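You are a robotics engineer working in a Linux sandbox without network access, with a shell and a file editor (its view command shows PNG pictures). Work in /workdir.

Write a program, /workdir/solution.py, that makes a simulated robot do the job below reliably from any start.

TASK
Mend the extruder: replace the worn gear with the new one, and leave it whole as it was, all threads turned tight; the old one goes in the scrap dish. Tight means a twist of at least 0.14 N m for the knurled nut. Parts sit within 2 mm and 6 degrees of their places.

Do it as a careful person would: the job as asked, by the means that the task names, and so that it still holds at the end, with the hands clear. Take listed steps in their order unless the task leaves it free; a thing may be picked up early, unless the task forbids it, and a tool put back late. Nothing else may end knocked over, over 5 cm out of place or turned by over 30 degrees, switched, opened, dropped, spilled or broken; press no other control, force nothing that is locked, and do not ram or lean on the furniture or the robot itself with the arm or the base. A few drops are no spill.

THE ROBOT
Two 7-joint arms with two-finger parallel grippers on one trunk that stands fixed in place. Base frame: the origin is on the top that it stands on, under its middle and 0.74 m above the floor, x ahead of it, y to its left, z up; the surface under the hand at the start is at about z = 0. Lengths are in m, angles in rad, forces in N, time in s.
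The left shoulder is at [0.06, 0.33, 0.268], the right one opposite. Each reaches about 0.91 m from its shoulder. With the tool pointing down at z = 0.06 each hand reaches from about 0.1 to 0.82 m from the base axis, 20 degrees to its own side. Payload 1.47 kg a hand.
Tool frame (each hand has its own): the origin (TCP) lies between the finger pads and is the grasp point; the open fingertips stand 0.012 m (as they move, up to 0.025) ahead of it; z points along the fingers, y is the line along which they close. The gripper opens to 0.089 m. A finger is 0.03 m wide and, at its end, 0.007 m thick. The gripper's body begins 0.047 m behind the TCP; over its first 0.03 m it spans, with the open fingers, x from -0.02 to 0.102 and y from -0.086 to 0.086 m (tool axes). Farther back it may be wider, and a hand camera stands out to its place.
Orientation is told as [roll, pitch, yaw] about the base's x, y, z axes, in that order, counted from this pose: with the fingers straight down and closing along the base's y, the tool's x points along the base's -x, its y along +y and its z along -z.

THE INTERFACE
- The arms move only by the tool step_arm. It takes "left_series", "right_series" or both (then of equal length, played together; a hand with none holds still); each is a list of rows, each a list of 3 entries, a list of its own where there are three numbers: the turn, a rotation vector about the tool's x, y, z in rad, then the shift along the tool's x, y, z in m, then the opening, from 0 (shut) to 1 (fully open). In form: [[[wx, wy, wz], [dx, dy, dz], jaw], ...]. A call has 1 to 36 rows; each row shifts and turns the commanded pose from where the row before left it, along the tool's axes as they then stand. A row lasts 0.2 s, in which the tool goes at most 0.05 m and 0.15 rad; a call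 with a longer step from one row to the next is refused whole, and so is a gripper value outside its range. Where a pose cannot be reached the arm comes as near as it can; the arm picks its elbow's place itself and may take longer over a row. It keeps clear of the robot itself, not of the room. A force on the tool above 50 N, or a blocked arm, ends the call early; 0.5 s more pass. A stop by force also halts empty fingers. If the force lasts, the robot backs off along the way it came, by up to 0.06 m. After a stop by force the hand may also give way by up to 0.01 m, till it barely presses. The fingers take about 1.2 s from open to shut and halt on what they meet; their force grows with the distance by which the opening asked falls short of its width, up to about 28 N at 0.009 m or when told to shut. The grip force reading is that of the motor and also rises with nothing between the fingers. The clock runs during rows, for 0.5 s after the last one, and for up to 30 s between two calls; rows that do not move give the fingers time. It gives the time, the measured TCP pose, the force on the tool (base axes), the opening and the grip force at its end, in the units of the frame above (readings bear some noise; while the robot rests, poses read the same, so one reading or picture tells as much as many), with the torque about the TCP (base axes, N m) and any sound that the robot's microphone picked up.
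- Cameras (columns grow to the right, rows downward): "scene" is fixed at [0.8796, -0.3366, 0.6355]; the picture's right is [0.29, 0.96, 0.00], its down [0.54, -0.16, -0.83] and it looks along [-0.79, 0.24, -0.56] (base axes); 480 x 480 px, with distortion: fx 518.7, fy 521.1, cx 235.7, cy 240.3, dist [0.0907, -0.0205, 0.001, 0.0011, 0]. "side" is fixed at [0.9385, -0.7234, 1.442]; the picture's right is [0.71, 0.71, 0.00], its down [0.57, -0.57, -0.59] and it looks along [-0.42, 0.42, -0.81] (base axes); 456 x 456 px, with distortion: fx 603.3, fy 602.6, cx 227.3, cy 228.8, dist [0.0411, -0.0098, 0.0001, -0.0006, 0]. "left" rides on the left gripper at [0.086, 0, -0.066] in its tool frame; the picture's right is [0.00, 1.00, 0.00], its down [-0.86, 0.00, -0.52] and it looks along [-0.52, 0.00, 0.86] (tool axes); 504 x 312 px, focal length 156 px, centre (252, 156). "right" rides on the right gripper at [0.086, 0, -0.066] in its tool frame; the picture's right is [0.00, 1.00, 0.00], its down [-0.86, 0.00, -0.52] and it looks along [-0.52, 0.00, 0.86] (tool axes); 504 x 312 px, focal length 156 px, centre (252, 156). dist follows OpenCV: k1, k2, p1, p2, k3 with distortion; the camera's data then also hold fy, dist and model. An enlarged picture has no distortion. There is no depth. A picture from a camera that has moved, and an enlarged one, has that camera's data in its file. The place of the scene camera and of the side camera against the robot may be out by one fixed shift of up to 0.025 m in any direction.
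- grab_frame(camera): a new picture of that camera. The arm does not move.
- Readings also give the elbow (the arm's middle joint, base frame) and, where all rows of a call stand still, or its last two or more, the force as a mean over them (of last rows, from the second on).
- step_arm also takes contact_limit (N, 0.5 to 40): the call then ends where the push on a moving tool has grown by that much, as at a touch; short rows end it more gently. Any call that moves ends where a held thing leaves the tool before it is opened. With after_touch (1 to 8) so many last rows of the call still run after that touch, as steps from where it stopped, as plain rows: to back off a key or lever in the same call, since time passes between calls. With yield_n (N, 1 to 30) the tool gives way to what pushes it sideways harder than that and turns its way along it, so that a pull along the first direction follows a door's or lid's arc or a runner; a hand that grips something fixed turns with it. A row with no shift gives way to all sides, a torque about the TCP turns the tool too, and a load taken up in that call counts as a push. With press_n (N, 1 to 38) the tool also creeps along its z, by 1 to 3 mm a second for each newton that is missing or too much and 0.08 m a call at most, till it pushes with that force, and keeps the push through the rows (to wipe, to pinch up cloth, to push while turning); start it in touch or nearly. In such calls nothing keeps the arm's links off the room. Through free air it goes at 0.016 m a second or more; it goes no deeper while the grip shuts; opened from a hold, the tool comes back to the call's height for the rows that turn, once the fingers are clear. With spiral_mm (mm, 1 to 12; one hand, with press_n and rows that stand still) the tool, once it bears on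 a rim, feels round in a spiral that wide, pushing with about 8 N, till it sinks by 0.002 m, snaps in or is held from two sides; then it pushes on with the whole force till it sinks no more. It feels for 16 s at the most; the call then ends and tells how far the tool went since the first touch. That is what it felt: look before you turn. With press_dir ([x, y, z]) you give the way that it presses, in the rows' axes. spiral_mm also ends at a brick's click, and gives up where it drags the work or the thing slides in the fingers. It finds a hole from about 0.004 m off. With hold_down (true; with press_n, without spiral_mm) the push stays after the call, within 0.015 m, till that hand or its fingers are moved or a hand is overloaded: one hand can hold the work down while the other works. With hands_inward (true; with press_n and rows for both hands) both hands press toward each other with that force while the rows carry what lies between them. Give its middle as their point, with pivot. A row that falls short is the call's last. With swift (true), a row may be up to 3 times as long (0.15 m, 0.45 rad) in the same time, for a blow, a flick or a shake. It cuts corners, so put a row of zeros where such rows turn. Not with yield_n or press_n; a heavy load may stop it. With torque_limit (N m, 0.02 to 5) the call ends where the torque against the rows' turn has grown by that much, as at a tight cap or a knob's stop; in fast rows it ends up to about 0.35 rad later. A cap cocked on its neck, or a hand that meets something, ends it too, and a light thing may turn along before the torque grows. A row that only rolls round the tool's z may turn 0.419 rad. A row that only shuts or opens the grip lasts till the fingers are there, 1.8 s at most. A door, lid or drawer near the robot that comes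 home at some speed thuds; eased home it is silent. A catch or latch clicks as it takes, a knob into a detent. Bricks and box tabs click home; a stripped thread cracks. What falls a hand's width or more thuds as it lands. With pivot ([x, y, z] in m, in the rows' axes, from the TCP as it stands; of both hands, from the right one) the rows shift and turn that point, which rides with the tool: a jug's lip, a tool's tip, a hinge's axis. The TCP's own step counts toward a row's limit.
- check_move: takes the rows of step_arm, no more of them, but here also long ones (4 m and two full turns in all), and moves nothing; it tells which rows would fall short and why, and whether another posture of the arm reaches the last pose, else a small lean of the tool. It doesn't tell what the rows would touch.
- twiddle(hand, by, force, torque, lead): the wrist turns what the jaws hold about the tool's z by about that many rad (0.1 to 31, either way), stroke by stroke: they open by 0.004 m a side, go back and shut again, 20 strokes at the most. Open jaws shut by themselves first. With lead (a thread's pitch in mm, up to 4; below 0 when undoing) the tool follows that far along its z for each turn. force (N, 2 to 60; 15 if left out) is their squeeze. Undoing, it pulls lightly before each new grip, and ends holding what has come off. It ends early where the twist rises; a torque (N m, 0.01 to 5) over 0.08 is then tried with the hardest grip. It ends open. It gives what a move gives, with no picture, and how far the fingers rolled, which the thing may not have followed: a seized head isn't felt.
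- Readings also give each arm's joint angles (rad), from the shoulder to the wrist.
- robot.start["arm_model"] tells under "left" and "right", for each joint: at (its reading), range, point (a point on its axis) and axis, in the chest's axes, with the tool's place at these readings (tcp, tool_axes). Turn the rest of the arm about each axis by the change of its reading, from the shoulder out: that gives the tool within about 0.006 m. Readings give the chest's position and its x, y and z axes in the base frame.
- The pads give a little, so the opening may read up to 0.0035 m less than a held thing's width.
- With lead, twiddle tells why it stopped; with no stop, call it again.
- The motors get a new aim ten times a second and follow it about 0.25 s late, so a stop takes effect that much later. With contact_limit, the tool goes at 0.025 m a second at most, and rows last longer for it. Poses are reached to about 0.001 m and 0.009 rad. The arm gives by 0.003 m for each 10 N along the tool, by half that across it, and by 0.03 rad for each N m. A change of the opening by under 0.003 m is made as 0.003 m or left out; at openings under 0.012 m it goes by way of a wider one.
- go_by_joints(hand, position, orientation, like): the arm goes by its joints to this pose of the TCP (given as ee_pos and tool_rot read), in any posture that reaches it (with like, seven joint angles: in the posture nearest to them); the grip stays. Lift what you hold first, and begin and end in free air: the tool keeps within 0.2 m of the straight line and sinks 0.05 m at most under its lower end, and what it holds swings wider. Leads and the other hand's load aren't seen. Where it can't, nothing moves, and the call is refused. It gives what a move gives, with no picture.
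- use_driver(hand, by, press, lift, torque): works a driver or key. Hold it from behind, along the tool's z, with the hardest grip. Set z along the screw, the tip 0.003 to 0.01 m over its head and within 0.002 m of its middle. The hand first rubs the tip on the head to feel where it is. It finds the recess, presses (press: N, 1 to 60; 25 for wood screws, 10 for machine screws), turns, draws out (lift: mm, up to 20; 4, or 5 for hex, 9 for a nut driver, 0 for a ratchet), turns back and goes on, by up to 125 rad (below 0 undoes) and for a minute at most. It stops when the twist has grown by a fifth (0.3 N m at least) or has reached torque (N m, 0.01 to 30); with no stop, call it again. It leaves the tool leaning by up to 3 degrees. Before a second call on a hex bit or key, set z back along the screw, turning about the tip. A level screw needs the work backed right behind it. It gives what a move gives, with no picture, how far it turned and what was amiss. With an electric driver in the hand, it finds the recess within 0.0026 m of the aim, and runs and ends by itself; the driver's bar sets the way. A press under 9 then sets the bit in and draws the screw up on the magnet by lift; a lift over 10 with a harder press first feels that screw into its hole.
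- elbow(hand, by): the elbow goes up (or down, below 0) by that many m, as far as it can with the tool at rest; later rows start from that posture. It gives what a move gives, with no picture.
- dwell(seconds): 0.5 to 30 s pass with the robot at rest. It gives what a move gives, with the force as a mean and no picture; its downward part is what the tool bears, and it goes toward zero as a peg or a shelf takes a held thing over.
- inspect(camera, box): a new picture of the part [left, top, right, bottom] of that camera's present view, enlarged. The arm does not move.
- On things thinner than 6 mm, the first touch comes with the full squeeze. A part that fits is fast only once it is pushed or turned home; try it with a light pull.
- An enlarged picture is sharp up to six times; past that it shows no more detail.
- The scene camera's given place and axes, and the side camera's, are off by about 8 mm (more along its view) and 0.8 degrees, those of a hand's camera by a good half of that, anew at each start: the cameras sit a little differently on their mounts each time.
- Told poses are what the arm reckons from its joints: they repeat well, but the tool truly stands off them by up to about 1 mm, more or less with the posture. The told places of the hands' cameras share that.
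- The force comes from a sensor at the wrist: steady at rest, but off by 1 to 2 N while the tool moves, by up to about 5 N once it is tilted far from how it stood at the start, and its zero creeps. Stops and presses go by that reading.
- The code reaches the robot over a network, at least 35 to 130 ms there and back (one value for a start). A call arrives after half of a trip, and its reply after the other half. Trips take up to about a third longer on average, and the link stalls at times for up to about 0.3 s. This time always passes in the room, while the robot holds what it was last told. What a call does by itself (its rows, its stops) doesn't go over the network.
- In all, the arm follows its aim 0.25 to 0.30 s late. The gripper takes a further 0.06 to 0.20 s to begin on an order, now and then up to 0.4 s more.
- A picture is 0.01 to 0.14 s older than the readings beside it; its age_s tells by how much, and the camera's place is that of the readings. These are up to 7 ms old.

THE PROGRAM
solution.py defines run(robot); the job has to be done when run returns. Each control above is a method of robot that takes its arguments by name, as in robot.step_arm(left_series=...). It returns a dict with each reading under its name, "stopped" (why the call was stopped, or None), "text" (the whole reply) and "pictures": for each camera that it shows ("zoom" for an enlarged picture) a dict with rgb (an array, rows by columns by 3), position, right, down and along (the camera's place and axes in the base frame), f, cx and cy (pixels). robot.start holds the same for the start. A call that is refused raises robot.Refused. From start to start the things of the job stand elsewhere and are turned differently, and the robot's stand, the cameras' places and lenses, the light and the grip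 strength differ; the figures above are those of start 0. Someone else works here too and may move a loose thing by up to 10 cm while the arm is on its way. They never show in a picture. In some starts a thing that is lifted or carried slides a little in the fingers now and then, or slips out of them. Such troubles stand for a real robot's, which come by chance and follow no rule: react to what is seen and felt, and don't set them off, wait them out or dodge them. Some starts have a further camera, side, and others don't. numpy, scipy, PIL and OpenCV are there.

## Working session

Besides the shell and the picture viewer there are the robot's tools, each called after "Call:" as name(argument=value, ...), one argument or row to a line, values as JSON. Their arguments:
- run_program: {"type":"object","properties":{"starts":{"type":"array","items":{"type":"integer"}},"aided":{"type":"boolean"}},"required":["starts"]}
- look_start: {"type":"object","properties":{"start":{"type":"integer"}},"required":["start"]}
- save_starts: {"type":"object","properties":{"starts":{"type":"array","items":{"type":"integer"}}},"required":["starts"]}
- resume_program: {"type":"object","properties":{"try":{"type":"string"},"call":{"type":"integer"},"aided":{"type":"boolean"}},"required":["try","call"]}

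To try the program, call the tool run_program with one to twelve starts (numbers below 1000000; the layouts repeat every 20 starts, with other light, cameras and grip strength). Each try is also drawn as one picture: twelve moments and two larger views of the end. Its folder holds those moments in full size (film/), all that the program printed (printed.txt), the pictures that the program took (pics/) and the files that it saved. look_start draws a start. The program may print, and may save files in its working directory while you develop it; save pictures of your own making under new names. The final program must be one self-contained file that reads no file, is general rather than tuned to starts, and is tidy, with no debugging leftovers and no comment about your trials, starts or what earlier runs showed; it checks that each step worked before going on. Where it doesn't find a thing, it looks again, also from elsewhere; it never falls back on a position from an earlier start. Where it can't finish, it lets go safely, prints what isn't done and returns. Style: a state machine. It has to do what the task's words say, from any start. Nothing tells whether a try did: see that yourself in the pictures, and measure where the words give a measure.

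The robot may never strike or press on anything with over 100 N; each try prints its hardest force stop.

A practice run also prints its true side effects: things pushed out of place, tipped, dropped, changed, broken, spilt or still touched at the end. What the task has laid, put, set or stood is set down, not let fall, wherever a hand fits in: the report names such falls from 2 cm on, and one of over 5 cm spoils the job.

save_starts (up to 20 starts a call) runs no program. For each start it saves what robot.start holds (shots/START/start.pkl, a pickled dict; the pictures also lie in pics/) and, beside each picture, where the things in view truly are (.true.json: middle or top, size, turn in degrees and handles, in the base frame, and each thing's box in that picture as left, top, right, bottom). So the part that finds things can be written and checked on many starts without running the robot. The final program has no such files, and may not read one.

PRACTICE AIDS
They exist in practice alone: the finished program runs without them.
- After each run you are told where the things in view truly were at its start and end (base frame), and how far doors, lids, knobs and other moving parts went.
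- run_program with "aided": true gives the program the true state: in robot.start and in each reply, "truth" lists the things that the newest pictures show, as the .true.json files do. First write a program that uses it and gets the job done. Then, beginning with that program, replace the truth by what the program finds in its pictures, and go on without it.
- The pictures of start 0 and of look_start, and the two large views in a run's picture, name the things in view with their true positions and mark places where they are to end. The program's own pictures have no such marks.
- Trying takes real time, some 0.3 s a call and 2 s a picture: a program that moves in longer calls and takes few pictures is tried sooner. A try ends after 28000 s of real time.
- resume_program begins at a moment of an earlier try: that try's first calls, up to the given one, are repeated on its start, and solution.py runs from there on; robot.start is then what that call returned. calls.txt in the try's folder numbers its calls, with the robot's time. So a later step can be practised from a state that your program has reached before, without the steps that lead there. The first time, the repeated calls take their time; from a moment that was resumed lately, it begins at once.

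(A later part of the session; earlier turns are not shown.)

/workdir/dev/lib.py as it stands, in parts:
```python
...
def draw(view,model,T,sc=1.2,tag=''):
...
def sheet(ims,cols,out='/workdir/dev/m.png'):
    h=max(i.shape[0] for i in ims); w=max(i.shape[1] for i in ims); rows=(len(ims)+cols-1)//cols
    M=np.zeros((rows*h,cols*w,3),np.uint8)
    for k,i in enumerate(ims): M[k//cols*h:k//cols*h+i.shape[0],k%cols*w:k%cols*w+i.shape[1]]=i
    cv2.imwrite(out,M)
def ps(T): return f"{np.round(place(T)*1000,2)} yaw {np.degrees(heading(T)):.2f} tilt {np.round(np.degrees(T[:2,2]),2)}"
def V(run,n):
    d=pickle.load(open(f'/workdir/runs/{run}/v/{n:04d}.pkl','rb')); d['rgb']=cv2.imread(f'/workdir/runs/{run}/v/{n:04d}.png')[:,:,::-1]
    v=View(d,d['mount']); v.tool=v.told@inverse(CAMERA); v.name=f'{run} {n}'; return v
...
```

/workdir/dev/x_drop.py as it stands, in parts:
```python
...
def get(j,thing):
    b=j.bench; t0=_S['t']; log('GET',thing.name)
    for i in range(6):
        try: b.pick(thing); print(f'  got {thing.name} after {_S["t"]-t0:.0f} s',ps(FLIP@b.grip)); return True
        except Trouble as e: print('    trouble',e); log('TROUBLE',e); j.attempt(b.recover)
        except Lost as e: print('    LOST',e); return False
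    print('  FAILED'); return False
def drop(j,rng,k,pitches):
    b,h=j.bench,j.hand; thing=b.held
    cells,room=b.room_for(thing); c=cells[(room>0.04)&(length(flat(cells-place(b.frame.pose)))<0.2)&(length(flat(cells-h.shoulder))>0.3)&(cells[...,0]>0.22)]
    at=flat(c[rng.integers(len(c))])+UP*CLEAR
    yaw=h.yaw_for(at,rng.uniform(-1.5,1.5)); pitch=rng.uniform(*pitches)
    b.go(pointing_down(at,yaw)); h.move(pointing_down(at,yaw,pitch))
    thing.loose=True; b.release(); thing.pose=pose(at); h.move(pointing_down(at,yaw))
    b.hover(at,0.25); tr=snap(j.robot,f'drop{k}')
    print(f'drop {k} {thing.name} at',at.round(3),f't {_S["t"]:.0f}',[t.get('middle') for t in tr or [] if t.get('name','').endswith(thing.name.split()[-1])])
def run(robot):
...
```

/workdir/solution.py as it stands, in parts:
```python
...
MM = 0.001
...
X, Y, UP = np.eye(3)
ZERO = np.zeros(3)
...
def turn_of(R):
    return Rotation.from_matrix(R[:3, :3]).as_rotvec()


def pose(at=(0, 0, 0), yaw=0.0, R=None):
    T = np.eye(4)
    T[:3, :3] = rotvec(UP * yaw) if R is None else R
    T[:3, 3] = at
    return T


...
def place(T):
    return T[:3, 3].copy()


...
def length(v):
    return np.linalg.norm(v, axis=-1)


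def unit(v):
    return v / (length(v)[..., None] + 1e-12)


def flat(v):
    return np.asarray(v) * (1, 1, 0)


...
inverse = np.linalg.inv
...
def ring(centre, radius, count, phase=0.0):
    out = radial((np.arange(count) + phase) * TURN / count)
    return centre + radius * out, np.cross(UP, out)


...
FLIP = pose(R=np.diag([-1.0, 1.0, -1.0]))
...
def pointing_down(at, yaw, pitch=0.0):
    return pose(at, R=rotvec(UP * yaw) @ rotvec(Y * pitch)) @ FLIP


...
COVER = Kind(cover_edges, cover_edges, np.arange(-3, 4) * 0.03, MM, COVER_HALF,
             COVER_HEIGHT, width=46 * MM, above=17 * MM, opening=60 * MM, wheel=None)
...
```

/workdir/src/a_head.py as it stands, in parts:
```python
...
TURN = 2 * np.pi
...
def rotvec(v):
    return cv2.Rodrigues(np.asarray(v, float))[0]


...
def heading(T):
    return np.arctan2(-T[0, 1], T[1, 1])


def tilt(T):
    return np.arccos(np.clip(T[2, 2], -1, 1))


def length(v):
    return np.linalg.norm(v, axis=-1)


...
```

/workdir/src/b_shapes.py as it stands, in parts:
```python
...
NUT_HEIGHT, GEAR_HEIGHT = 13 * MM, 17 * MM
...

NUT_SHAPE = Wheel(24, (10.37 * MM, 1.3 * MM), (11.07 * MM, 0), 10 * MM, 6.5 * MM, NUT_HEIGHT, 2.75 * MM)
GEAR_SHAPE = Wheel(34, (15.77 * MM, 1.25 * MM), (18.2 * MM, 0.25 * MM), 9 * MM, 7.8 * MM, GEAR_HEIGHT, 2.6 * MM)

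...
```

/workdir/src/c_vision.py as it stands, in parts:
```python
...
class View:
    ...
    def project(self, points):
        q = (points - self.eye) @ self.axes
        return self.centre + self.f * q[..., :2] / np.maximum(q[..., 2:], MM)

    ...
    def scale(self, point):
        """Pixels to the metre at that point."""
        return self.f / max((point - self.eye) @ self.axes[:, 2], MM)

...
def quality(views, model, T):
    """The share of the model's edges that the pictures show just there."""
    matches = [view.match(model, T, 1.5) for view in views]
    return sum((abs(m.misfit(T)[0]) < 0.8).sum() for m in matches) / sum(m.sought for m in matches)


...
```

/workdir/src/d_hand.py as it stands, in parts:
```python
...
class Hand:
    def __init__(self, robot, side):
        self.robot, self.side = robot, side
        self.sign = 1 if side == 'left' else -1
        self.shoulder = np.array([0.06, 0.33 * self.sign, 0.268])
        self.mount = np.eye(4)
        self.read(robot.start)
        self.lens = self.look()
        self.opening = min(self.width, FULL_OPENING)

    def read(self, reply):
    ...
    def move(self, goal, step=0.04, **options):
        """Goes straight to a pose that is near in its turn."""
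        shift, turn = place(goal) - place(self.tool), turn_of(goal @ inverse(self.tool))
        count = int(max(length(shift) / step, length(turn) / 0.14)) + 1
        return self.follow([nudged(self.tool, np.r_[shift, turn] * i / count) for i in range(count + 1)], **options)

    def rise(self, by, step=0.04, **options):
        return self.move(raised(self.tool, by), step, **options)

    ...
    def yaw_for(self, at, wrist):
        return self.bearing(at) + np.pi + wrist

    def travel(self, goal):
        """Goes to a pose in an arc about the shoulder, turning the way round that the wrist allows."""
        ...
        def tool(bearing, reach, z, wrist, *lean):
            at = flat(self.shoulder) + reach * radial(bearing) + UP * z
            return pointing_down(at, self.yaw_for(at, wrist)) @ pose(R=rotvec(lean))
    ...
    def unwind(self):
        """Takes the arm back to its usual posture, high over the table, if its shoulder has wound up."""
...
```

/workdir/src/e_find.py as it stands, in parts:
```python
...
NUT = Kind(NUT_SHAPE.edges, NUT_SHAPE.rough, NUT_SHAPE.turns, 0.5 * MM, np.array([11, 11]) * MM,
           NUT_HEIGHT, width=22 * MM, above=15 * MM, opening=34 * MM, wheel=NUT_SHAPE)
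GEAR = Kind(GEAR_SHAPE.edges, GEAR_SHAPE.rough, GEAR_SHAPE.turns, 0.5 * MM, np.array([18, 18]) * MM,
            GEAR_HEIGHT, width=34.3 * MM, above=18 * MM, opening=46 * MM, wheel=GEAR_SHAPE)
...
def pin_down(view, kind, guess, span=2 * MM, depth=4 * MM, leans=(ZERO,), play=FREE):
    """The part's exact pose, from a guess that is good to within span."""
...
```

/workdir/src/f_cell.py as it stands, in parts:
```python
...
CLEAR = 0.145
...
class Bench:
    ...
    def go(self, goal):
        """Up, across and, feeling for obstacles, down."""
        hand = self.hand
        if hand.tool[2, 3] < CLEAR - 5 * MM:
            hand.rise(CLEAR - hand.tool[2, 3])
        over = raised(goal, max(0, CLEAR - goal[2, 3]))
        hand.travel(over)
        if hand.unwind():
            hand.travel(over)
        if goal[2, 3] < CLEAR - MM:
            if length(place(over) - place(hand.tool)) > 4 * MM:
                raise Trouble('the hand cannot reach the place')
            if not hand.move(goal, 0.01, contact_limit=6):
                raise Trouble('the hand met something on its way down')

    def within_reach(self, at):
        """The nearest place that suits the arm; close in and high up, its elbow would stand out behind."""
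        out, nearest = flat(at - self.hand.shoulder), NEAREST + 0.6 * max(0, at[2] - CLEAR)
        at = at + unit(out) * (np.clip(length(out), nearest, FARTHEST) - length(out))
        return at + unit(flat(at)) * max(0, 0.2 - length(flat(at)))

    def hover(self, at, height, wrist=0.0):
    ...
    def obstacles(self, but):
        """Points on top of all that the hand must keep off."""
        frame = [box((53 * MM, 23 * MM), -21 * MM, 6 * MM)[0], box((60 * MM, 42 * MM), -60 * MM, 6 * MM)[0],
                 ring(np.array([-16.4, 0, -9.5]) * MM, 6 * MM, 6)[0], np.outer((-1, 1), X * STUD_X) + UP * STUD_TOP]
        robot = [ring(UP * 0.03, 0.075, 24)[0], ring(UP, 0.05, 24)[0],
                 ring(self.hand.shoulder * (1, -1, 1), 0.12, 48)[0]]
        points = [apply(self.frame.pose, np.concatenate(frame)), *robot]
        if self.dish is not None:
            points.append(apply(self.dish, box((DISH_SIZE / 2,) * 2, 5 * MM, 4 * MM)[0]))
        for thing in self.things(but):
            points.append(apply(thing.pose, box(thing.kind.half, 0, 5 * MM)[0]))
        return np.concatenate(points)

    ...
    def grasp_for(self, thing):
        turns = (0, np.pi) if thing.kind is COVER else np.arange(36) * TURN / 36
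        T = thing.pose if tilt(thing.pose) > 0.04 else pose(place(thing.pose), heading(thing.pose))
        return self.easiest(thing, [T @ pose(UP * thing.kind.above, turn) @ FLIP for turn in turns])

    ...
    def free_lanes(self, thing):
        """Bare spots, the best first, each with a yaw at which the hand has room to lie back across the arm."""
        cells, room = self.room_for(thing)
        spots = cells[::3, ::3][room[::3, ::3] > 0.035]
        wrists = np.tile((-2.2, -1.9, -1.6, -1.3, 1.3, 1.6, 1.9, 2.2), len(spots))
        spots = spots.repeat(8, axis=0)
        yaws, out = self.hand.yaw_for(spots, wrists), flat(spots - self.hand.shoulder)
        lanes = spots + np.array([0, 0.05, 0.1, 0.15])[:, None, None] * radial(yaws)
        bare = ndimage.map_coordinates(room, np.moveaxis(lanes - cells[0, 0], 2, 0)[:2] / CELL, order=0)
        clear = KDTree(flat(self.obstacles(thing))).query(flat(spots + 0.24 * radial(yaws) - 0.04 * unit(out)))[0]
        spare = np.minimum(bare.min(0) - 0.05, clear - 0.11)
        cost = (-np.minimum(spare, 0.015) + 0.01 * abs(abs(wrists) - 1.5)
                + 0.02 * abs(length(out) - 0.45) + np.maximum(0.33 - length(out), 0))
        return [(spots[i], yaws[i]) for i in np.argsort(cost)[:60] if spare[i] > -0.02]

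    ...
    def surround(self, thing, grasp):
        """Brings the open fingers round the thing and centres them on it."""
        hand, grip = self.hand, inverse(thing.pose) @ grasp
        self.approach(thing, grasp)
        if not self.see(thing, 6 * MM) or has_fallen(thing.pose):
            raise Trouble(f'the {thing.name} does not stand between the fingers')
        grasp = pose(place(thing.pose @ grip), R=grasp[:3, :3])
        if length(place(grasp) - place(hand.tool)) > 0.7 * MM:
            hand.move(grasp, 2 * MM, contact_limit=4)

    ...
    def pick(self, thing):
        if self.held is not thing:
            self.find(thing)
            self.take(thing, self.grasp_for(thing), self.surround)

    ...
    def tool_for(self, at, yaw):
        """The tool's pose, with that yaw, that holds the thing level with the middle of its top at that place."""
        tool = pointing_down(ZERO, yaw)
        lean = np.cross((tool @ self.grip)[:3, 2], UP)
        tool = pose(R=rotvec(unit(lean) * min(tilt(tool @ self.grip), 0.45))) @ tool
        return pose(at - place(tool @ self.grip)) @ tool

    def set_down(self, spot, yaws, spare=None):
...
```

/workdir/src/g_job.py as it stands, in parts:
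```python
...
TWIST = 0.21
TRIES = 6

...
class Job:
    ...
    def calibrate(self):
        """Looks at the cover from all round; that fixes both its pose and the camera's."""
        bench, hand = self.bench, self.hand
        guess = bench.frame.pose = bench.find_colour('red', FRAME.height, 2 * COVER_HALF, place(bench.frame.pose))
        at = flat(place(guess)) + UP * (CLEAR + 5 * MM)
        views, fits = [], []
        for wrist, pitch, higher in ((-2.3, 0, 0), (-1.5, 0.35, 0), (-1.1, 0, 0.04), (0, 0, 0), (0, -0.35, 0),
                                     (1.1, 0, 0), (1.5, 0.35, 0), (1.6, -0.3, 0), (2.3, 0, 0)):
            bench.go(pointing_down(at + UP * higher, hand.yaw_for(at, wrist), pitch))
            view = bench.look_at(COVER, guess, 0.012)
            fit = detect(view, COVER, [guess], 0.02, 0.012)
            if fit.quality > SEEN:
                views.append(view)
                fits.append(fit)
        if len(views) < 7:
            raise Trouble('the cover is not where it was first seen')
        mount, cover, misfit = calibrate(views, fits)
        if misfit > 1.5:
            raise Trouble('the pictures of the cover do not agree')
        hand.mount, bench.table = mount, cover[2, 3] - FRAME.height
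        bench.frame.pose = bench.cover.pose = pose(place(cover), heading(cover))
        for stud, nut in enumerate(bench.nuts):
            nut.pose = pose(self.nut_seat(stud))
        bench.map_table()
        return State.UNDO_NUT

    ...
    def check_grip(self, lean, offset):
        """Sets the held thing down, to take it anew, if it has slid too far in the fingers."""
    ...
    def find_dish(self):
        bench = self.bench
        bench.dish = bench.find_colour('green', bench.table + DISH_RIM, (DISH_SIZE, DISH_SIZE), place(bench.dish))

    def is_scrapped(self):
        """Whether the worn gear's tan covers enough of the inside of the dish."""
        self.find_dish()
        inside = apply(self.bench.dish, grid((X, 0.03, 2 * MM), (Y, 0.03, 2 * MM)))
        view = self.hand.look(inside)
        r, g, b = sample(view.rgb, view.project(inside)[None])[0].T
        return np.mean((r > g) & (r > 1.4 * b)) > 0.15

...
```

```bash
cd /workdir && python3 - <<'EOF'
p='src/f_cell.py'; s=open(p).read()
s=s.replace("""        if hand.unwind():
            hand.travel(over)
        if goal[2, 3] < CLEAR - MM:
            if length(place(over) - place(hand.tool)) > 4 * MM:
""","""        if hand.unwind():
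            hand.travel(over)
        if not hand.is_at(over):
            hand.move(pose(place(over), R=hand.tool[:3, :3]))
            hand.travel(over)
        if goal[2, 3] < CLEAR - MM:
            if not hand.is_at(over):
""")
s=s.replace("""        return at + unit(flat(at)) * max(0, 0.2 - length(flat(at)))
""","""        for post, distance in ((self.hand.other_shoulder, 0.26), (ZERO, 0.2)):
            at = at + unit(flat(at - post)) * max(0, distance - length(flat(at - post)))
        return at
""")
s=s.replace("""        robot = [ring(UP * 0.03, 0.075, 24)[0], ring(UP, 0.05, 24)[0],
                 ring(self.hand.shoulder * (1, -1, 1), 0.12, 48)[0]]
""","""        robot = [ring(UP * 0.03, 0.075, 24)[0], ring(UP, 0.05, 24)[0], ring(self.hand.other_shoulder, 0.12, 48)[0]]
""")
s=s.replace("""        spots = cells[::3, ::3][room[::3, ::3] > 0.035]
""","""        suits = (room > 0.035) & (length(flat(cells - self.hand.other_shoulder)) > 0.33)
        spots = cells[::3, ::3][suits[::3, ::3]]
""")
s=s.replace("""                + 0.02 * abs(length(out) - 0.45) + np.maximum(0.33 - length(out), 0))
""","""                + 0.02 * abs(length(out) - 0.45) + np.maximum(abs(length(out) - 0.46) - 0.13, 0))
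""")
open(p,'w').write(s)
p='src/d_hand.py'; s=open(p).read()
s=s.replace("""        self.shoulder = np.array([0.06, 0.33 * self.sign, 0.268])
""","""        self.shoulder, self.other_shoulder = (np.array([0.06, y * self.sign, 0.268]) for y in (0.33, -0.33))
""")
s=s.replace("""    def rise(self, by,""","""    def is_at(self, goal):
        return length(place(goal) - place(self.tool)) < 4 * MM and length(turn_of(goal @ inverse(self.tool))) < 0.06

    def rise(self, by,""")
open(p,'w').write(s)
p='dev/x_drop.py'; s=open(p).read()
s=s.replace("(length(flat(cells-h.shoulder))>0.3)&(cells[...,0]>0.22)","(abs(length(flat(cells-h.shoulder))-0.46)<0.13)&(cells[...,0]>0.22)")
s=s.replace("yaw=h.yaw_for(at,rng.uniform(-1.5,1.5))","yaw=h.yaw_for(at,rng.uniform(1.3,2.2)*rng.choice([-1,1]))")
s=s.replace("[t.get('middle') for t in tr or [] if t.get('name','').endswith(thing.name.split()[-1])]","[str(t)[:110] for t in tr or [] if thing.name in str(t)[:60]]")
open(p,'w').write(s)
EOF
(cat src/[a-g]_*.py dev/log.py dev/x_drop.py; echo "WHAT='g';N=4;SEED=1") > solution.py
```

```text
(no output)
```

Call:
run_program(
  starts=[20,22,23,26],
  aided=true,
)

```text
start 20: the program ran to its end; ended at 276 s after 182 calls; force stops 0; side effects: none; picture: runs/037_start20/film.png
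truly, at the start (base frame, m): extruder middle [0.271, -0.154, 0.045], turned 110.0 degrees; new gear middle [0.434, 0.093, 0.015], turned 76.0 degrees; extruder cover middle [0.269, -0.15, 0.08], turned 110.0 degrees; knurled nut middle [0.282, -0.185, 0.09], turned 110.0 degrees; knurled nut middle [0.257, -0.115, 0.09], turned 110.0 degrees; worn gear middle [0.267, -0.145, 0.067], turned 110.0 degrees; scrap dish top [0.332, 0.079, 0.01], turned 135.0 degrees; parts board middle [0.409, 0.098, 0.009], turned 87.0 degrees; scrap dish middle [0.332, 0.079, 0.017], turned -45.0 degrees
truly, at the end (base frame, m): extruder middle [0.271, -0.154, 0.045], turned 110.0 degrees; new gear middle [0.135, 0.068, 0.01], turned -172.0 degrees; extruder cover middle [0.269, -0.15, 0.08], turned 110.0 degrees; knurled nut middle [0.282, -0.185, 0.09], turned 110.0 degrees; knurled nut middle [0.257, -0.115, 0.09], turned 110.0 degrees; worn gear middle [0.267, -0.145, 0.067], turned 110.0 degrees; scrap dish top [0.332, 0.08, 0.01], turned 135.0 degrees; scrap dish middle [0.332, 0.08, 0.017], turned -45.0 degrees; parts board middle [0.409, 0.098, 0.009], turned 87.0 degrees
    trouble the new gear does not stand between the fingers
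  got new gear after 38 s [ -0.31  -0.27 -18.09] yaw 160.7 tilt [-0.3 -1. ]
drop 0 new gear at [ 0.4   -0.09   0.145] t 96 ["{'name': 'new gear', 'centre': [0.412, -0.209, 0.009], 'size': [0.034, 0.034, 0.017], 'yaw': 123.0, 'tilt': 18"]
  got new gear after 30 s [ -0.29  -0.19 -18.48] yaw -59.9 tilt [-0.2 -0.3]
drop 1 new gear at [ 0.33  -0.02   0.145] t 148 ["{'name': 'new gear', 'centre': [0.406, -0.013, 0.01], 'size': [0.034, 0.034, 0.017], 'yaw': -35.0, 'tilt': 38,"]
  got new gear after 22 s [ -0.25  -0.23 -18.54] yaw -120.2 tilt [-0.2 -0.4]
drop 2 new gear at [ 0.265 -0.025  0.145] t 186 ["{'name': 'new gear', 'centre': [0.135, 0.068, 0.01], 'size': [0.034, 0.034, 0.017], 'yaw': -172.0, 'tilt': 38,"]
    trouble the hand cannot reach the place
    trouble the hand cannot reach the place
    trouble the hand cannot reach the place
    trouble the hand cannot reach the place
    trouble the hand cannot reach the place
    trouble the hand cannot reach the place
  FAILED

start 22: the program crashed; ended at 29 s after 28 calls; force stops 0; side effects: none; picture: runs/037_start22/film.png
truly, at the start (base frame, m): extruder middle [0.281, -0.217, 0.045], turned 120.0 degrees; new gear middle [0.33, 0.055, 0.015], turned -75.0 degrees; extruder cover middle [0.279, -0.214, 0.08], turned 120.0 degrees; knurled nut middle [0.297, -0.246, 0.09], turned 120.0 degrees; knurled nut middle [0.26, -0.182, 0.09], turned 120.0 degrees; worn gear middle [0.276, -0.209, 0.067], turned 120.0 degrees; scrap dish top [0.258, 0.008, 0.01], turned 8.0 degrees; scrap dish middle [0.258, 0.008, 0.017], turned -172.0 degrees; parts board middle [0.303, 0.05, 0.009], turned 103.0 degrees
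truly, at the end (base frame, m): extruder middle [0.281, -0.217, 0.045], turned 120.0 degrees; new gear middle [0.33, 0.055, 0.015], turned -75.0 degrees; extruder cover middle [0.279, -0.214, 0.08], turned 120.0 degrees; knurled nut middle [0.297, -0.246, 0.09], turned 120.0 degrees; knurled nut middle [0.26, -0.182, 0.09], turned 120.0 degrees; worn gear middle [0.276, -0.209, 0.067], turned 120.0 degrees; scrap dish top [0.258, 0.008, 0.01], turned 8.0 degrees; scrap dish middle [0.258, 0.008, 0.017], turned -172.0 degrees; parts board middle [0.303, 0.05, 0.009], turned 103.0 degrees
Traceback (most recent call last):
  File "solution.py", line 1611, in run
    j=Job(robot); j.survey(); j.calibrate(); b=j.bench; h=j.hand
                              ~~~~~~~~~~~^^
  File "solution.py", line 1225, in calibrate
    raise Trouble('the pictures of the cover do not agree')
<run_path>.Trouble: the pictures of the cover do not agree

start 23: the program ran to its end; ended at 285 s after 179 calls; force stops 0; side effects: none; picture: runs/037_start23/film.png
truly, at the start (base frame, m): extruder middle [0.381, -0.181, 0.045], turned 105.0 degrees; new gear middle [0.389, 0.016, 0.015], turned -85.0 degrees; extruder cover middle [0.38, -0.177, 0.08], turned 105.0 degrees; knurled nut middle [0.389, -0.212, 0.09], turned 105.0 degrees; knurled nut middle [0.37, -0.141, 0.09], turned 105.0 degrees; worn gear middle [0.378, -0.171, 0.067], turned 105.0 degrees; scrap dish top [0.264, 0.047, 0.01], turned -112.0 degrees; parts board middle [0.305, 0.03, 0.009], turned 68.0 degrees; scrap dish middle [0.264, 0.047, 0.017], turned 68.0 degrees
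truly, at the end (base frame, m): extruder middle [0.381, -0.181, 0.045], turned 105.0 degrees; new gear middle [0.39, -0.335, 0.009], turned 8.0 degrees; extruder cover middle [0.38, -0.177, 0.08], turned 105.0 degrees; knurled nut middle [0.389, -0.212, 0.09], turned 105.0 degrees; knurled nut middle [0.37, -0.141, 0.09], turned 105.0 degrees; worn gear middle [0.378, -0.171, 0.067], turned 105.0 degrees; scrap dish top [0.264, 0.047, 0.01], turned -112.0 degrees; orange t-shirt middle [0.285, 0.466, 0.026], its own corners (two of the hem, then the upper outer ends) [[0.374, 0.419, 0.002], [0.257, 0.537, 0.002], [0.238, 0.515, 0.016], [0.307, 0.392, 0.001]], the middle of its top edge [0.177, 0.53, 0.008], 20% lying open; parts board middle [0.305, 0.03, 0.009], turned 68.0 degrees; scrap dish middle [0.264, 0.047, 0.017], turned 68.0 degrees
  got new gear after 34 s [ -0.33  -0.08 -18.4 ] yaw 130.0 tilt [0.3 0.3]
drop 0 new gear at [ 0.4   -0.295  0.145] t 93 ["{'name': 'new gear', 'centre': [0.42, -0.417, 0.009], 'size': [0.034, 0.034, 0.017], 'yaw': -43.0, 'tilt': 180"]
  got new gear after 36 s [ -1.04   1.19 -16.77] yaw -99.7 tilt [0.1 0.5]
drop 1 new gear at [ 0.27  -0.075  0.145] t 153 ["{'name': 'new gear', 'centre': [0.123, -0.178, 0.01], 'size': [0.034, 0.034, 0.017], 'yaw': 77.0, 'tilt': 38, "]
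  got new gear after 42 s [ -0.16  -0.11 -18.  ] yaw 40.6 tilt [-0.3 -0.3]
drop 2 new gear at [ 0.405 -0.335  0.145] t 208 ["{'name': 'new gear', 'centre': [0.366, -0.335, 0.009], 'size': [0.034, 0.034, 0.017], 'yaw': 168.0, 'tilt': 18"]
  got new gear after 23 s [  0.16  -0.12 -18.18] yaw -179.9 tilt [ 0.1 -0. ]
drop 3 new gear at [ 0.3   -0.095  0.145] t 250 ["{'name': 'new gear', 'centre': [0.28, -0.067, 0.009], 'size': [0.034, 0.034, 0.017], 'yaw': 113.0, 'tilt': 0, "]
  got new gear after 21 s [  0.01  -0.12 -18.38] yaw 70.0 tilt [-0.2 -0.3]

start 26: the program ran to its end; ended at 248 s after 180 calls; force stops 0; side effects: none; picture: runs/037_start26/film.png
truly, at the start (base frame, m): extruder middle [0.267, -0.045, 0.045], turned -179.0 degrees; new gear middle [0.353, 0.145, 0.01], turned 147.0 degrees; extruder cover middle [0.263, -0.045, 0.08], turned -179.0 degrees; knurled nut middle [0.3, -0.045, 0.09], turned -179.0 degrees; knurled nut middle [0.226, -0.046, 0.09], turned -179.0 degrees; worn gear middle [0.257, -0.046, 0.067], turned -179.0 degrees; scrap dish top [0.168, 0.084, 0.009], turned 33.0 degrees; parts board middle [0.246, 0.15, 0.009], turned 93.0 degrees; scrap dish middle [0.168, 0.083, 0.016], turned -147.0 degrees
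truly, at the end (base frame, m): extruder middle [0.267, -0.045, 0.045], turned -179.0 degrees; new gear middle [0.17, -0.142, 0.01], turned -22.0 degrees; extruder cover middle [0.263, -0.045, 0.08], turned -179.0 degrees; knurled nut middle [0.3, -0.045, 0.09], turned -179.0 degrees; knurled nut middle [0.226, -0.046, 0.09], turned -179.0 degrees; worn gear middle [0.257, -0.046, 0.067], turned -179.0 degrees; scrap dish top [0.168, 0.084, 0.009], turned 33.0 degrees; scrap dish middle [0.168, 0.083, 0.016], turned -147.0 degrees; orange t-shirt middle [0.235, 0.566, 0.026], its own corners (two of the hem, then the upper outer ends) [[0.324, 0.519, 0.002], [0.207, 0.637, 0.002], [0.188, 0.615, 0.016], [0.258, 0.492, 0.001]], the middle of its top edge [0.127, 0.63, 0.008], 20% lying open; parts board middle [0.246, 0.15, 0.009], turned 93.0 degrees
  got new gear after 58 s [  0.13   0.01 -17.85] yaw 9.5 tilt [0.2 0.6]
drop 0 new gear at [0.35  0.035 0.145] t 110 ["{'name': 'new gear', 'centre': [0.285, 0.169, 0.015], 'size': [0.034, 0.034, 0.017], 'yaw': -144.0, 'tilt': 18"]
  got new gear after 46 s [ -0.54  -0.05 -18.03] yaw 60.0 tilt [-0.3 -0. ]
drop 1 new gear at [ 0.34  -0.135  0.145] t 175 ["{'name': 'new gear', 'centre': [0.17, -0.142, 0.01], 'size': [0.034, 0.034, 0.017], 'yaw': -22.0, 'tilt': 38, "]
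    trouble the hand cannot reach the place
    trouble the hand cannot reach the place
    trouble the hand cannot reach the place
    trouble the hand cannot reach the place
    trouble the hand cannot reach the place
    trouble the hand cannot reach the place
  FAILED
```

```bash
cd /workdir && for r in 20:96:128 23:93:130 23:208:232 26:110:157; do IFS=: read s a b <<< "$r"; echo "== $s"; awk -v a=$a -v b=$b '$1>a && $1<b' runs/037_start$s/log.txt | grep -v " \. " | grep -v "detect" | cut -c1-150; done; echo; grep -v " \. " runs/037_start22/log.txt | cut -c1-170 | tail -14; grep "calibrated" runs/02[5-8]*/log.txt | sed 's/.*misfit//' | sort | tr '\n' ' '
```

```text
== 20
   99.2    accept new gear v27 False q0.19 [399.91 -91.16 139.93] yaw 172.8 tilt [1.2 1.1]
   99.2   HUNT new gear [ 0.4   -0.09   0.145]
  104.8    accept new gear v30 False q0.20 [232.52 -97.18  30.72] yaw 4.8 tilt [-4.3  0.6]
  104.8    accept new gear v31 False q0.23 [ 277.78 -187.17   81.81] yaw -3.7 tilt [-31.9  18.1]
  110.3    accept new gear v33 True q0.87 [ 411.17 -209.23    8.65] yaw 6.4 tilt [-0.   0.1]
  113.7    accept new gear v34 True q0.91 [ 410.87 -209.1     8.25] yaw 6.5 tilt [ 0.1 -0.1]
  121.7    accept new gear v35 True q0.77 [ 411.   -209.32    7.92] yaw 6.4 tilt [ 0.1 -0.1]
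  126.2    grip new gear v36 False q0.53 [ -0.29  -0.19 -18.48] yaw -59.9 tilt [-0.2 -0.3] | at [ 410.25 -209.84   28.37]
== 23
   93.3 GET new gear
   96.2    accept new gear v32 False q0.18 [ 400.1  -294.66  144.11] yaw -1.4 tilt [-0.5 -0.1]
   96.2   HUNT new gear [ 0.4   -0.295  0.145]
   99.5    accept new gear v34 False q0.27 [ 402.6  -221.88   67.47] yaw 4.9 tilt [-0.7 35.8]
   99.5    accept new gear v35 False q0.25 [ 392.59 -215.12  103.12] yaw 8.2 tilt [-0.6 -0.9]
   99.5    accept new gear v36 False q0.22 [ 439.87 -379.61   92.51] yaw 2.3 tilt [-19.5  30.5]
   99.5    accept new gear v37 False q0.24 [ 411.6  -230.52   89.41] yaw 10.3 tilt [17.5 31.2]
  107.1    accept new gear v39 False q0.15 [ 209.47 -220.41   28.94] yaw 15.1 tilt [17.2 31.6]
  107.1    accept new gear v40 False q0.14 [ 229.2  -376.78   23.98] yaw -5.2 tilt [ 36.1 -16.2]
  112.5    accept new gear v42 True q0.88 [ 420.54 -417.39    9.82] yaw 0.0 tilt [-0.4 -0.1]
  116.7    accept new gear v43 True q0.88 [ 420.05 -417.73    9.13] yaw 0.0 tilt [-0.2 -0.1]
  124.5    accept new gear v44 True q0.73 [ 419.98 -418.12    8.53] yaw 0.1 tilt [-0.1 -0. ]
  129.2    grip new gear v45 False q0.53 [ -1.04   1.19 -16.77] yaw -99.7 tilt [0.1 0.5] | at [ 419.4  -419.42   30.02]
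== 23
  211.8    accept new gear v56 False q0.08 [ 402.38 -328.71  146.27] yaw -0.3 tilt [-0.1 -0.2]
  211.8   HUNT new gear [ 0.405 -0.335  0.145]
  216.2    accept new gear v58 True q0.86 [ 366.67 -335.44    9.54] yaw 9.2 tilt [-0.1 -0.1]
  218.1    accept new gear v59 True q0.88 [ 366.31 -335.21    8.7 ] yaw 9.2 tilt [-0.  -0.2]
  226.1    accept new gear v60 True q0.66 [ 366.2  -335.55    8.22] yaw 9.2 tilt [-0.1 -0.1]
  230.8    grip new gear v61 True q0.64 [  0.16  -0.12 -18.18] yaw -179.9 tilt [ 0.1 -0. ] | at [ 366.45 -335.57   28.26]
== 26
  110.4 GET new gear
  113.1    accept new gear v39 False q0.26 [351.12  35.59 142.11] yaw 6.1 tilt [ 5.8 -0.5]
  113.1   HUNT new gear [0.35  0.035 0.145]
  116.2    accept new gear v41 False q0.39 [268.65 -32.5   15.66] yaw -5.4 tilt [ 23.  -34.5]
  116.2    accept new gear v42 False q0.33 [316.63   0.39  88.81] yaw 0.3 tilt [ 16.9 -30.9]
  116.2    accept new gear v43 False q0.35 [281.07 -34.11  27.54] yaw -1.8 tilt [ 16.7 -30.2]
  116.2    accept new gear v44 False q0.29 [291.33 -51.16  13.55] yaw -5.4 tilt [-30.2  17. ]
  124.4    accept new gear v46 False q0.31 [285.1  -29.87  23.39] yaw 2.8 tilt [-3.1  2.5]
  124.4    accept new gear v47 False q0.27 [285.19   7.22  87.69] yaw 3.3 tilt [-25.8 -23.4]
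  124.4    accept new gear v48 False q0.24 [276.82  18.75 100.01] yaw -1.1 tilt [ 3.2 -2.6]
  124.4    accept new gear v49 False q0.30 [267.48 -31.04  22.07] yaw 8.2 tilt [8.9 5.2]
  133.0    accept new gear v51 False q0.28 [280.13 -46.97  66.43] yaw -2.2 tilt [ 23.2 -30.2]
  133.0    accept new gear v52 False q0.25 [315.96 -38.1   77.97] yaw -0.1 tilt [0.2 0.1]
  133.0    accept new gear v53 False q0.23 [306.9  -44.06 106.49] yaw 0.5 tilt [-0.8  0.8]
  140.9    accept new gear v55 True q0.86 [285.52 168.42  14.15] yaw 4.1 tilt [-0.1  0.1]
  144.5    accept new gear v56 True q0.87 [284.74 168.27  14.21] yaw 4.1 tilt [-0.1 -0.1]
  151.8    accept new gear v57 True q0.79 [284.54 167.94  13.9 ] yaw 4.1 tilt [-0.1  0. ]
  156.0    grip new gear v58 True q0.64 [ -0.54  -0.05 -18.03] yaw 60.0 tilt [-0.3 -0. ] | at [284.17 167.88  33.83]

    0.0    patch blue v0 q0.95 [308.85  51.45   6.  ] yaw 12.2 tilt [0. 0.]
    0.0    patch blue v0 q0.97 [302.06  34.13   6.  ] yaw 12.4 tilt [0. 0.]
    5.7    patch red v3 q0.95 [ 276.73 -208.71   83.7 ] yaw 119.4 tilt [0. 0.]
    5.7    patch red v4 q0.96 [ 276.76 -209.03   83.7 ] yaw 119.6 tilt [0. 0.]
    9.9    detect COVER v5 q0.84 [ 284.31 -213.67   75.89] yaw 119.9 tilt [ 0.9 -0.1]
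   12.6    detect COVER v6 q0.85 [ 281.35 -210.58   74.21] yaw 119.6 tilt [ 0.2 -0.2]
   14.6    detect COVER v7 q0.86 [ 280.91 -208.16   76.2 ] yaw 119.5 tilt [0.3 0.1]
   17.1    detect COVER v8 q0.71 [ 275.91 -208.     76.6 ] yaw 119.7 tilt [0.2 0.6]
   18.9    detect COVER v9 q0.84 [ 275.24 -205.71   77.79] yaw 119.9 tilt [ 0.5 -0. ]
   21.9    detect COVER v10 q0.82 [ 274.62 -212.87   76.51] yaw 120.1 tilt [-1.4  0.1]
   23.9    detect COVER v11 q0.84 [ 276.21 -214.57   74.63] yaw 119.6 tilt [-0.  -0.2]
   26.1    detect COVER v12 q0.73 [ 272.45 -215.97   77.21] yaw 119.8 tilt [-0.3 -0.1]
   28.8    detect COVER v13 q0.81 [ 277.11 -217.69   76.16] yaw 119.2 tilt [-0.8 -1.1]
   28.8    calibrated [ 0.7  -3.32 -7.25] [-0.0088 -0.009  -0.0022] [ 278.79 -212.56   81.15] yaw 119.6 tilt [-0. -0.] misfit 1.70
 0.30  0.35  0.35  0.39  0.41  0.42  0.43  0.44  0.45  0.45  0.45  0.45  0.53  0.54  0.54  0.56  0.57  0.60  0.80  0.81  0.83  0.88  1.31  1.41 
```

```bash
cd /workdir && cat > dev/t13.py <<'EOF'
exec(open('/workdir/dev/lib.py').read())
ims=[]
for run,n,at in (('037_start20',34,(410.87,-209.1,8.25)),('037_start20',35,(411,-209.3,7.9)),('037_start23',43,(420.05,-417.73,9.13)),('037_start23',60,(366.2,-335.55,8.22)),('037_start26',56,(284.74,168.27,14.21)),('037_start26',57,(284.54,167.94,13.9))):
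    v=V(run,n); f=pin_down(v,GEAR,pose(np.array(at)*MM))
    o=pin_down(v,GEAR,f.pose@pose(-UP*0.009,R=rotvec(X*np.pi)),MM,0)
    print(run,n,round(f.quality,2),round(o.quality,2),ps(o.pose))
    c=v.project(place(f.pose)); s=v.scale(place(f.pose)); h=int(0.03*s); x,y=c.astype(int)
    sc=200/h
    for im in (draw(v,None,None,sc),draw(v,GEAR.edges,o.pose,sc)):
        im=cv2.copyMakeBorder(im,300,300,300,300,0); ims.append(im[int(y*sc)+140:int(y*sc)+460,int(x*sc)+140:int(x*sc)+460])
sheet(ims,4)
EOF
python3 dev/t13.py
```

```text
037_start20 34 0.91 0.85 [ 410.67 -209.54    0.13] yaw -173.56 tilt [-0.46 -0.91]
037_start20 35 0.77 0.69 [ 410.97 -209.36   -1.03] yaw -173.60 tilt [-0.09  0.03]
037_start23 43 0.88 0.81 [ 420.11 -418.27    1.09] yaw 179.99 tilt [ 0.22 -1.18]
037_start23 60 0.66 0.61 [ 366.23 -335.52   -0.76] yaw -170.84 tilt [0.09 0.16]
037_start26 56 0.87 0.81 [284.55 168.59   5.85] yaw -175.89 tilt [-0.37  0.66]
037_start26 57 0.79 0.73 [284.54 167.96   4.93] yaw -175.91 tilt [0.11 0.04]
```

View /workdir/dev/m.png

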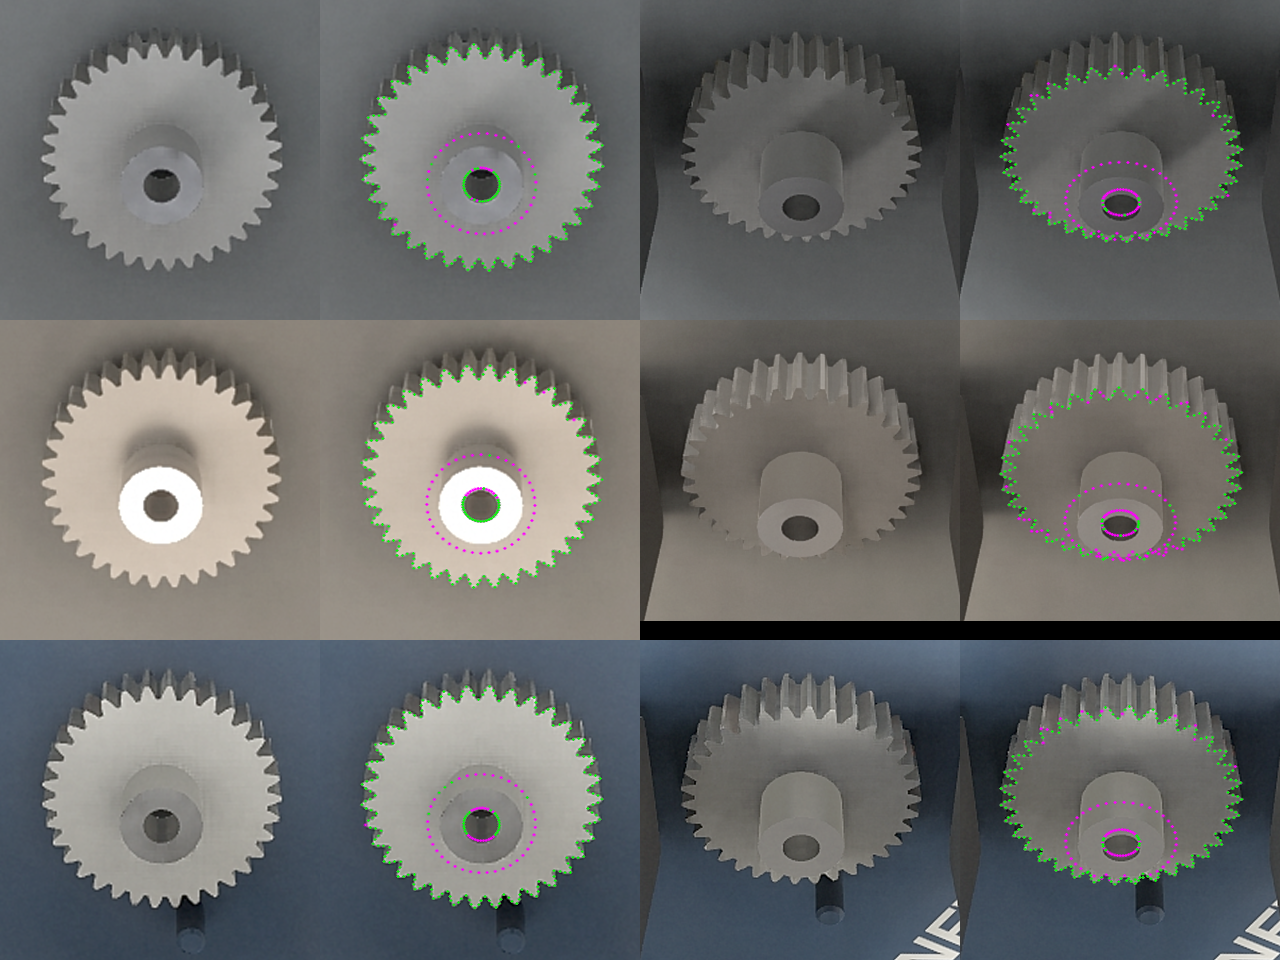

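```bash
cd /workdir && cat > dev/t13.py <<'EOF'
exec(open('/workdir/dev/lib.py').read())
for run,n,at in (('037_start20',34,(410.87,-209.1,8.25)),('037_start20',35,(411,-209.3,7.9)),('037_start23',43,(420.05,-417.73,9.13)),('037_start23',60,(366.2,-335.55,8.22)),('037_start26',56,(284.74,168.27,14.21)),('037_start26',57,(284.54,167.94,13.9))):
    v=V(run,n); f=pin_down(v,GEAR,pose(np.array(at)*MM))
    out=[]
    for rs in (np.arange(5.4,6.8,0.1),np.arange(2.2,3,0.1)):
        out.append(max((round(quality([v],lambda eye: ring(UP*h*MM,r*MM,40),f.pose),2),round(float(r),2),round(float(h),2)) for r in rs for h in np.arange(7.5,10,0.1)))
    print(run,n,out)
EOF
python3 dev/t13.py
```

```text
037_start20 34 [(np.float64(0.85), 6.0, 9.2), (np.float64(1.0), 2.7, 9.1)]
037_start20 35 [(np.float64(0.9), 6.0, 9.0), (np.float64(1.0), 2.7, 9.0)]
037_start23 43 [(np.float64(1.0), 6.1, 9.1), (np.float64(1.0), 2.6, 9.0)]
037_start23 60 [(np.float64(0.95), 6.0, 9.0), (np.float64(1.0), 2.6, 9.0)]
037_start26 56 [(np.float64(0.98), 6.0, 9.0), (np.float64(1.0), 2.7, 9.2)]
037_start26 57 [(np.float64(0.65), 6.0, 9.0), (np.float64(1.0), 2.6, 9.1)]
```

```bash
cd /workdir && sed -i 's/(18.2 \* MM, 0.25 \* MM), 9 \* MM, 7.8 \* MM/(18.2 * MM, 0.25 * MM), 8 * MM, 6 * MM/' src/b_shapes.py && sed -i 's/if misfit > 1.5:/if misfit > 2.5:/' src/g_job.py && cat > dev/t13.py <<'EOF'
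exec(open('/workdir/dev/lib.py').read())
for run,n,at in (('037_start20',34,(410.87,-209.1,8.25)),('037_start20',35,(411,-209.3,7.9)),('037_start23',43,(420.05,-417.73,9.13)),('037_start23',60,(366.2,-335.55,8.22)),('037_start26',56,(284.74,168.27,14.21)),('037_start26',57,(284.54,167.94,13.9))):
    v=V(run,n); f=pin_down(v,GEAR,pose(np.array(at)*MM))
    o=pin_down(v,GEAR,f.pose@pose(-UP*0.008,R=rotvec(X*np.pi)),MM,0)
    print(run,n,round(f.quality,2),round(o.quality,2),ps(o.pose))
for run,n,at in (('033_start29',8,(399.7,-271.07,9)),('033_start29',10,(399.9,-270.5,9.5)),('033_start29',21,(352.2,29,9)),('033_start29',23,(352.6,29.7,9.5)),('033_start29',12,(399.85,-271.14,29.5))):
    v=V(run,n); f=pin_down(v,NUT,pose(np.array(at)*MM))
    out=[]
    for rs in (np.arange(5.4,7.8,0.1),np.arange(2.2,3.2,0.1)):
        out.append(max((round(float(quality([v],lambda eye: ring(UP*h*MM,r*MM,40),f.pose)),2),round(float(r),2),round(float(h),2)) for r in rs for h in np.arange(2,5,0.1)))
    o=pin_down(v,NUT,f.pose@pose(-UP*0.01,R=rotvec(X*np.pi)),MM,0)
    print(run,n,out,round(f.quality,2),round(o.quality,2))
EOF
python3 dev/t13.py
```

```text
037_start20 34 0.91 0.98 [ 410.87 -209.08    0.21] yaw 175.85 tilt [-0.01  0.01]
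037_start20 35 0.77 0.93 [ 411.01 -209.28   -0.11] yaw -173.61 tilt [-0.02  0.12]
037_start23 43 0.88 1.0 [ 420.07 -417.71    1.13] yaw -179.97 tilt [0.18 0.15]
037_start23 60 0.66 0.85 [ 366.17 -335.53    0.19] yaw -170.83 tilt [0.04 0.11]
037_start26 56 0.87 1.0 [284.76 168.27   6.17] yaw -175.88 tilt [0.05 0.05]
037_start26 57 0.79 0.91 [284.56 167.93   5.9 ] yaw 173.48 tilt [ 0.09 -0.03]
033_start29 8 [(0.6, 6.6, 2.6), (1.0, 2.9, 3.1)] 0.8 0.91
033_start29 10 [(0.93, 6.7, 3.0), (1.0, 2.9, 3.1)] 0.69 0.88
033_start29 21 [(0.38, 7.3, 4.8), (1.0, 2.9, 3.1)] 0.83 0.86
033_start29 23 [(0.68, 6.7, 3.1), (1.0, 2.9, 3.1)] 0.81 0.92
033_start29 12 [(0.57, 6.6, 2.9), (1.0, 2.8, 3.0)] 0.54 0.63
```

```bash
cd /workdir && python3 - <<'EOF'
p='src/b_shapes.py'; s=open(p).read()
s=s.replace("10 * MM, 6.5 * MM, NUT_HEIGHT","10 * MM, 6.6 * MM, NUT_HEIGHT")
open(p,'w').write(s)
p='src/f_cell.py'; s=open(p).read()
s=s.replace("""        turns = (0, np.pi) if thing.kind is COVER else np.arange(36) * TURN / 36
        T = thing.pose if tilt(thing.pose) > 0.04 else pose(place(thing.pose), heading(thing.pose))
""","""        \"\"\"The hand leans with a leaning thing, but only so far.\"\"\"
        turns, lean = (0, np.pi) if thing.kind is COVER else np.arange(36) * TURN / 36, tilt(thing.pose)
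        T = righted(thing.pose, lean if lean < 0.04 else max(0, lean - 0.25))
""")
s=s.replace("""        hand, grip = self.hand, inverse(thing.pose) @ grasp
""","""        hand, before = self.hand, place(thing.pose)
""")
s=s.replace("""        grasp = pose(place(thing.pose @ grip), R=grasp[:3, :3])
""","""        grasp = pose(place(thing.pose) - before) @ grasp
""")
s=s.replace("""        lean = np.cross((tool @ self.grip)[:3, 2], UP)
        tool = pose(R=rotvec(unit(lean) * min(tilt(tool @ self.grip), 0.45))) @ tool
        return pose(at - place(tool @ self.grip)) @ tool
""","""        T = righted(tool @ self.grip, min(tilt(tool @ self.grip), 0.45))
        return pose(at, R=T[:3, :3]) @ inverse(self.grip)
""")
s=s.replace("""        tool = pointing_down(ZERO, yaw)
        T = righted(tool @ self.grip, min(tilt(tool @ self.grip), 0.45))
        return pose(at, R=T[:3, :3]) @ inverse(self.grip)
""","""        T = pointing_down(ZERO, yaw) @ self.grip
        return pose(at, R=righted(T, min(tilt(T), 0.45))[:3, :3]) @ inverse(self.grip)
""")
open(p,'w').write(s)
p='src/a_head.py'; s=open(p).read()
s=s.replace("""def length(v):""","""def righted(T, by):
    \"\"\"The pose turned by that angle toward the upright.\"\"\"
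    return pose(place(T), R=rotvec(unit(np.cross(T[:3, 2], UP)) * by) @ T[:3, :3])


def length(v):""")
open(p,'w').write(s)
p='src/g_job.py'; s=open(p).read()
s=s.replace("""        self.find_dish()
        floor =""","""        self.find_dish()
        self.check_grip(0.2, 6 * MM)
        floor =""")
s=s.replace("TRIES = 6","TRIES = 8")
open(p,'w').write(s)
p='dev/x_drop.py'; s=open(p).read()
s=s.replace("[str(t)[:110] for t in tr or [] if thing.name in str(t)[:60]]","[(t['centre'],t.get('tilt')) for t in tr or [] if thing.name in t['name']]")
s=s.replace("""        try: b.pick(thing); print(""","""        try: b.pick(thing); j.check_grip(0.2,5*MM); print(""")
s=s.replace("""ps(FLIP@b.grip)); return True""","""ps(FLIP@b.grip)[:22],[t.get('tilt') for t in j.robot.grab_frame(camera=j.hand.side).get('truth',[]) if thing.name in t['name']]); return True""")
open(p,'w').write(s)
EOF
(cat src/[a-g]_*.py dev/log.py dev/x_drop.py; echo "WHAT='g';N=5;SEED=1") > solution.py
```

```text
(no output)
```

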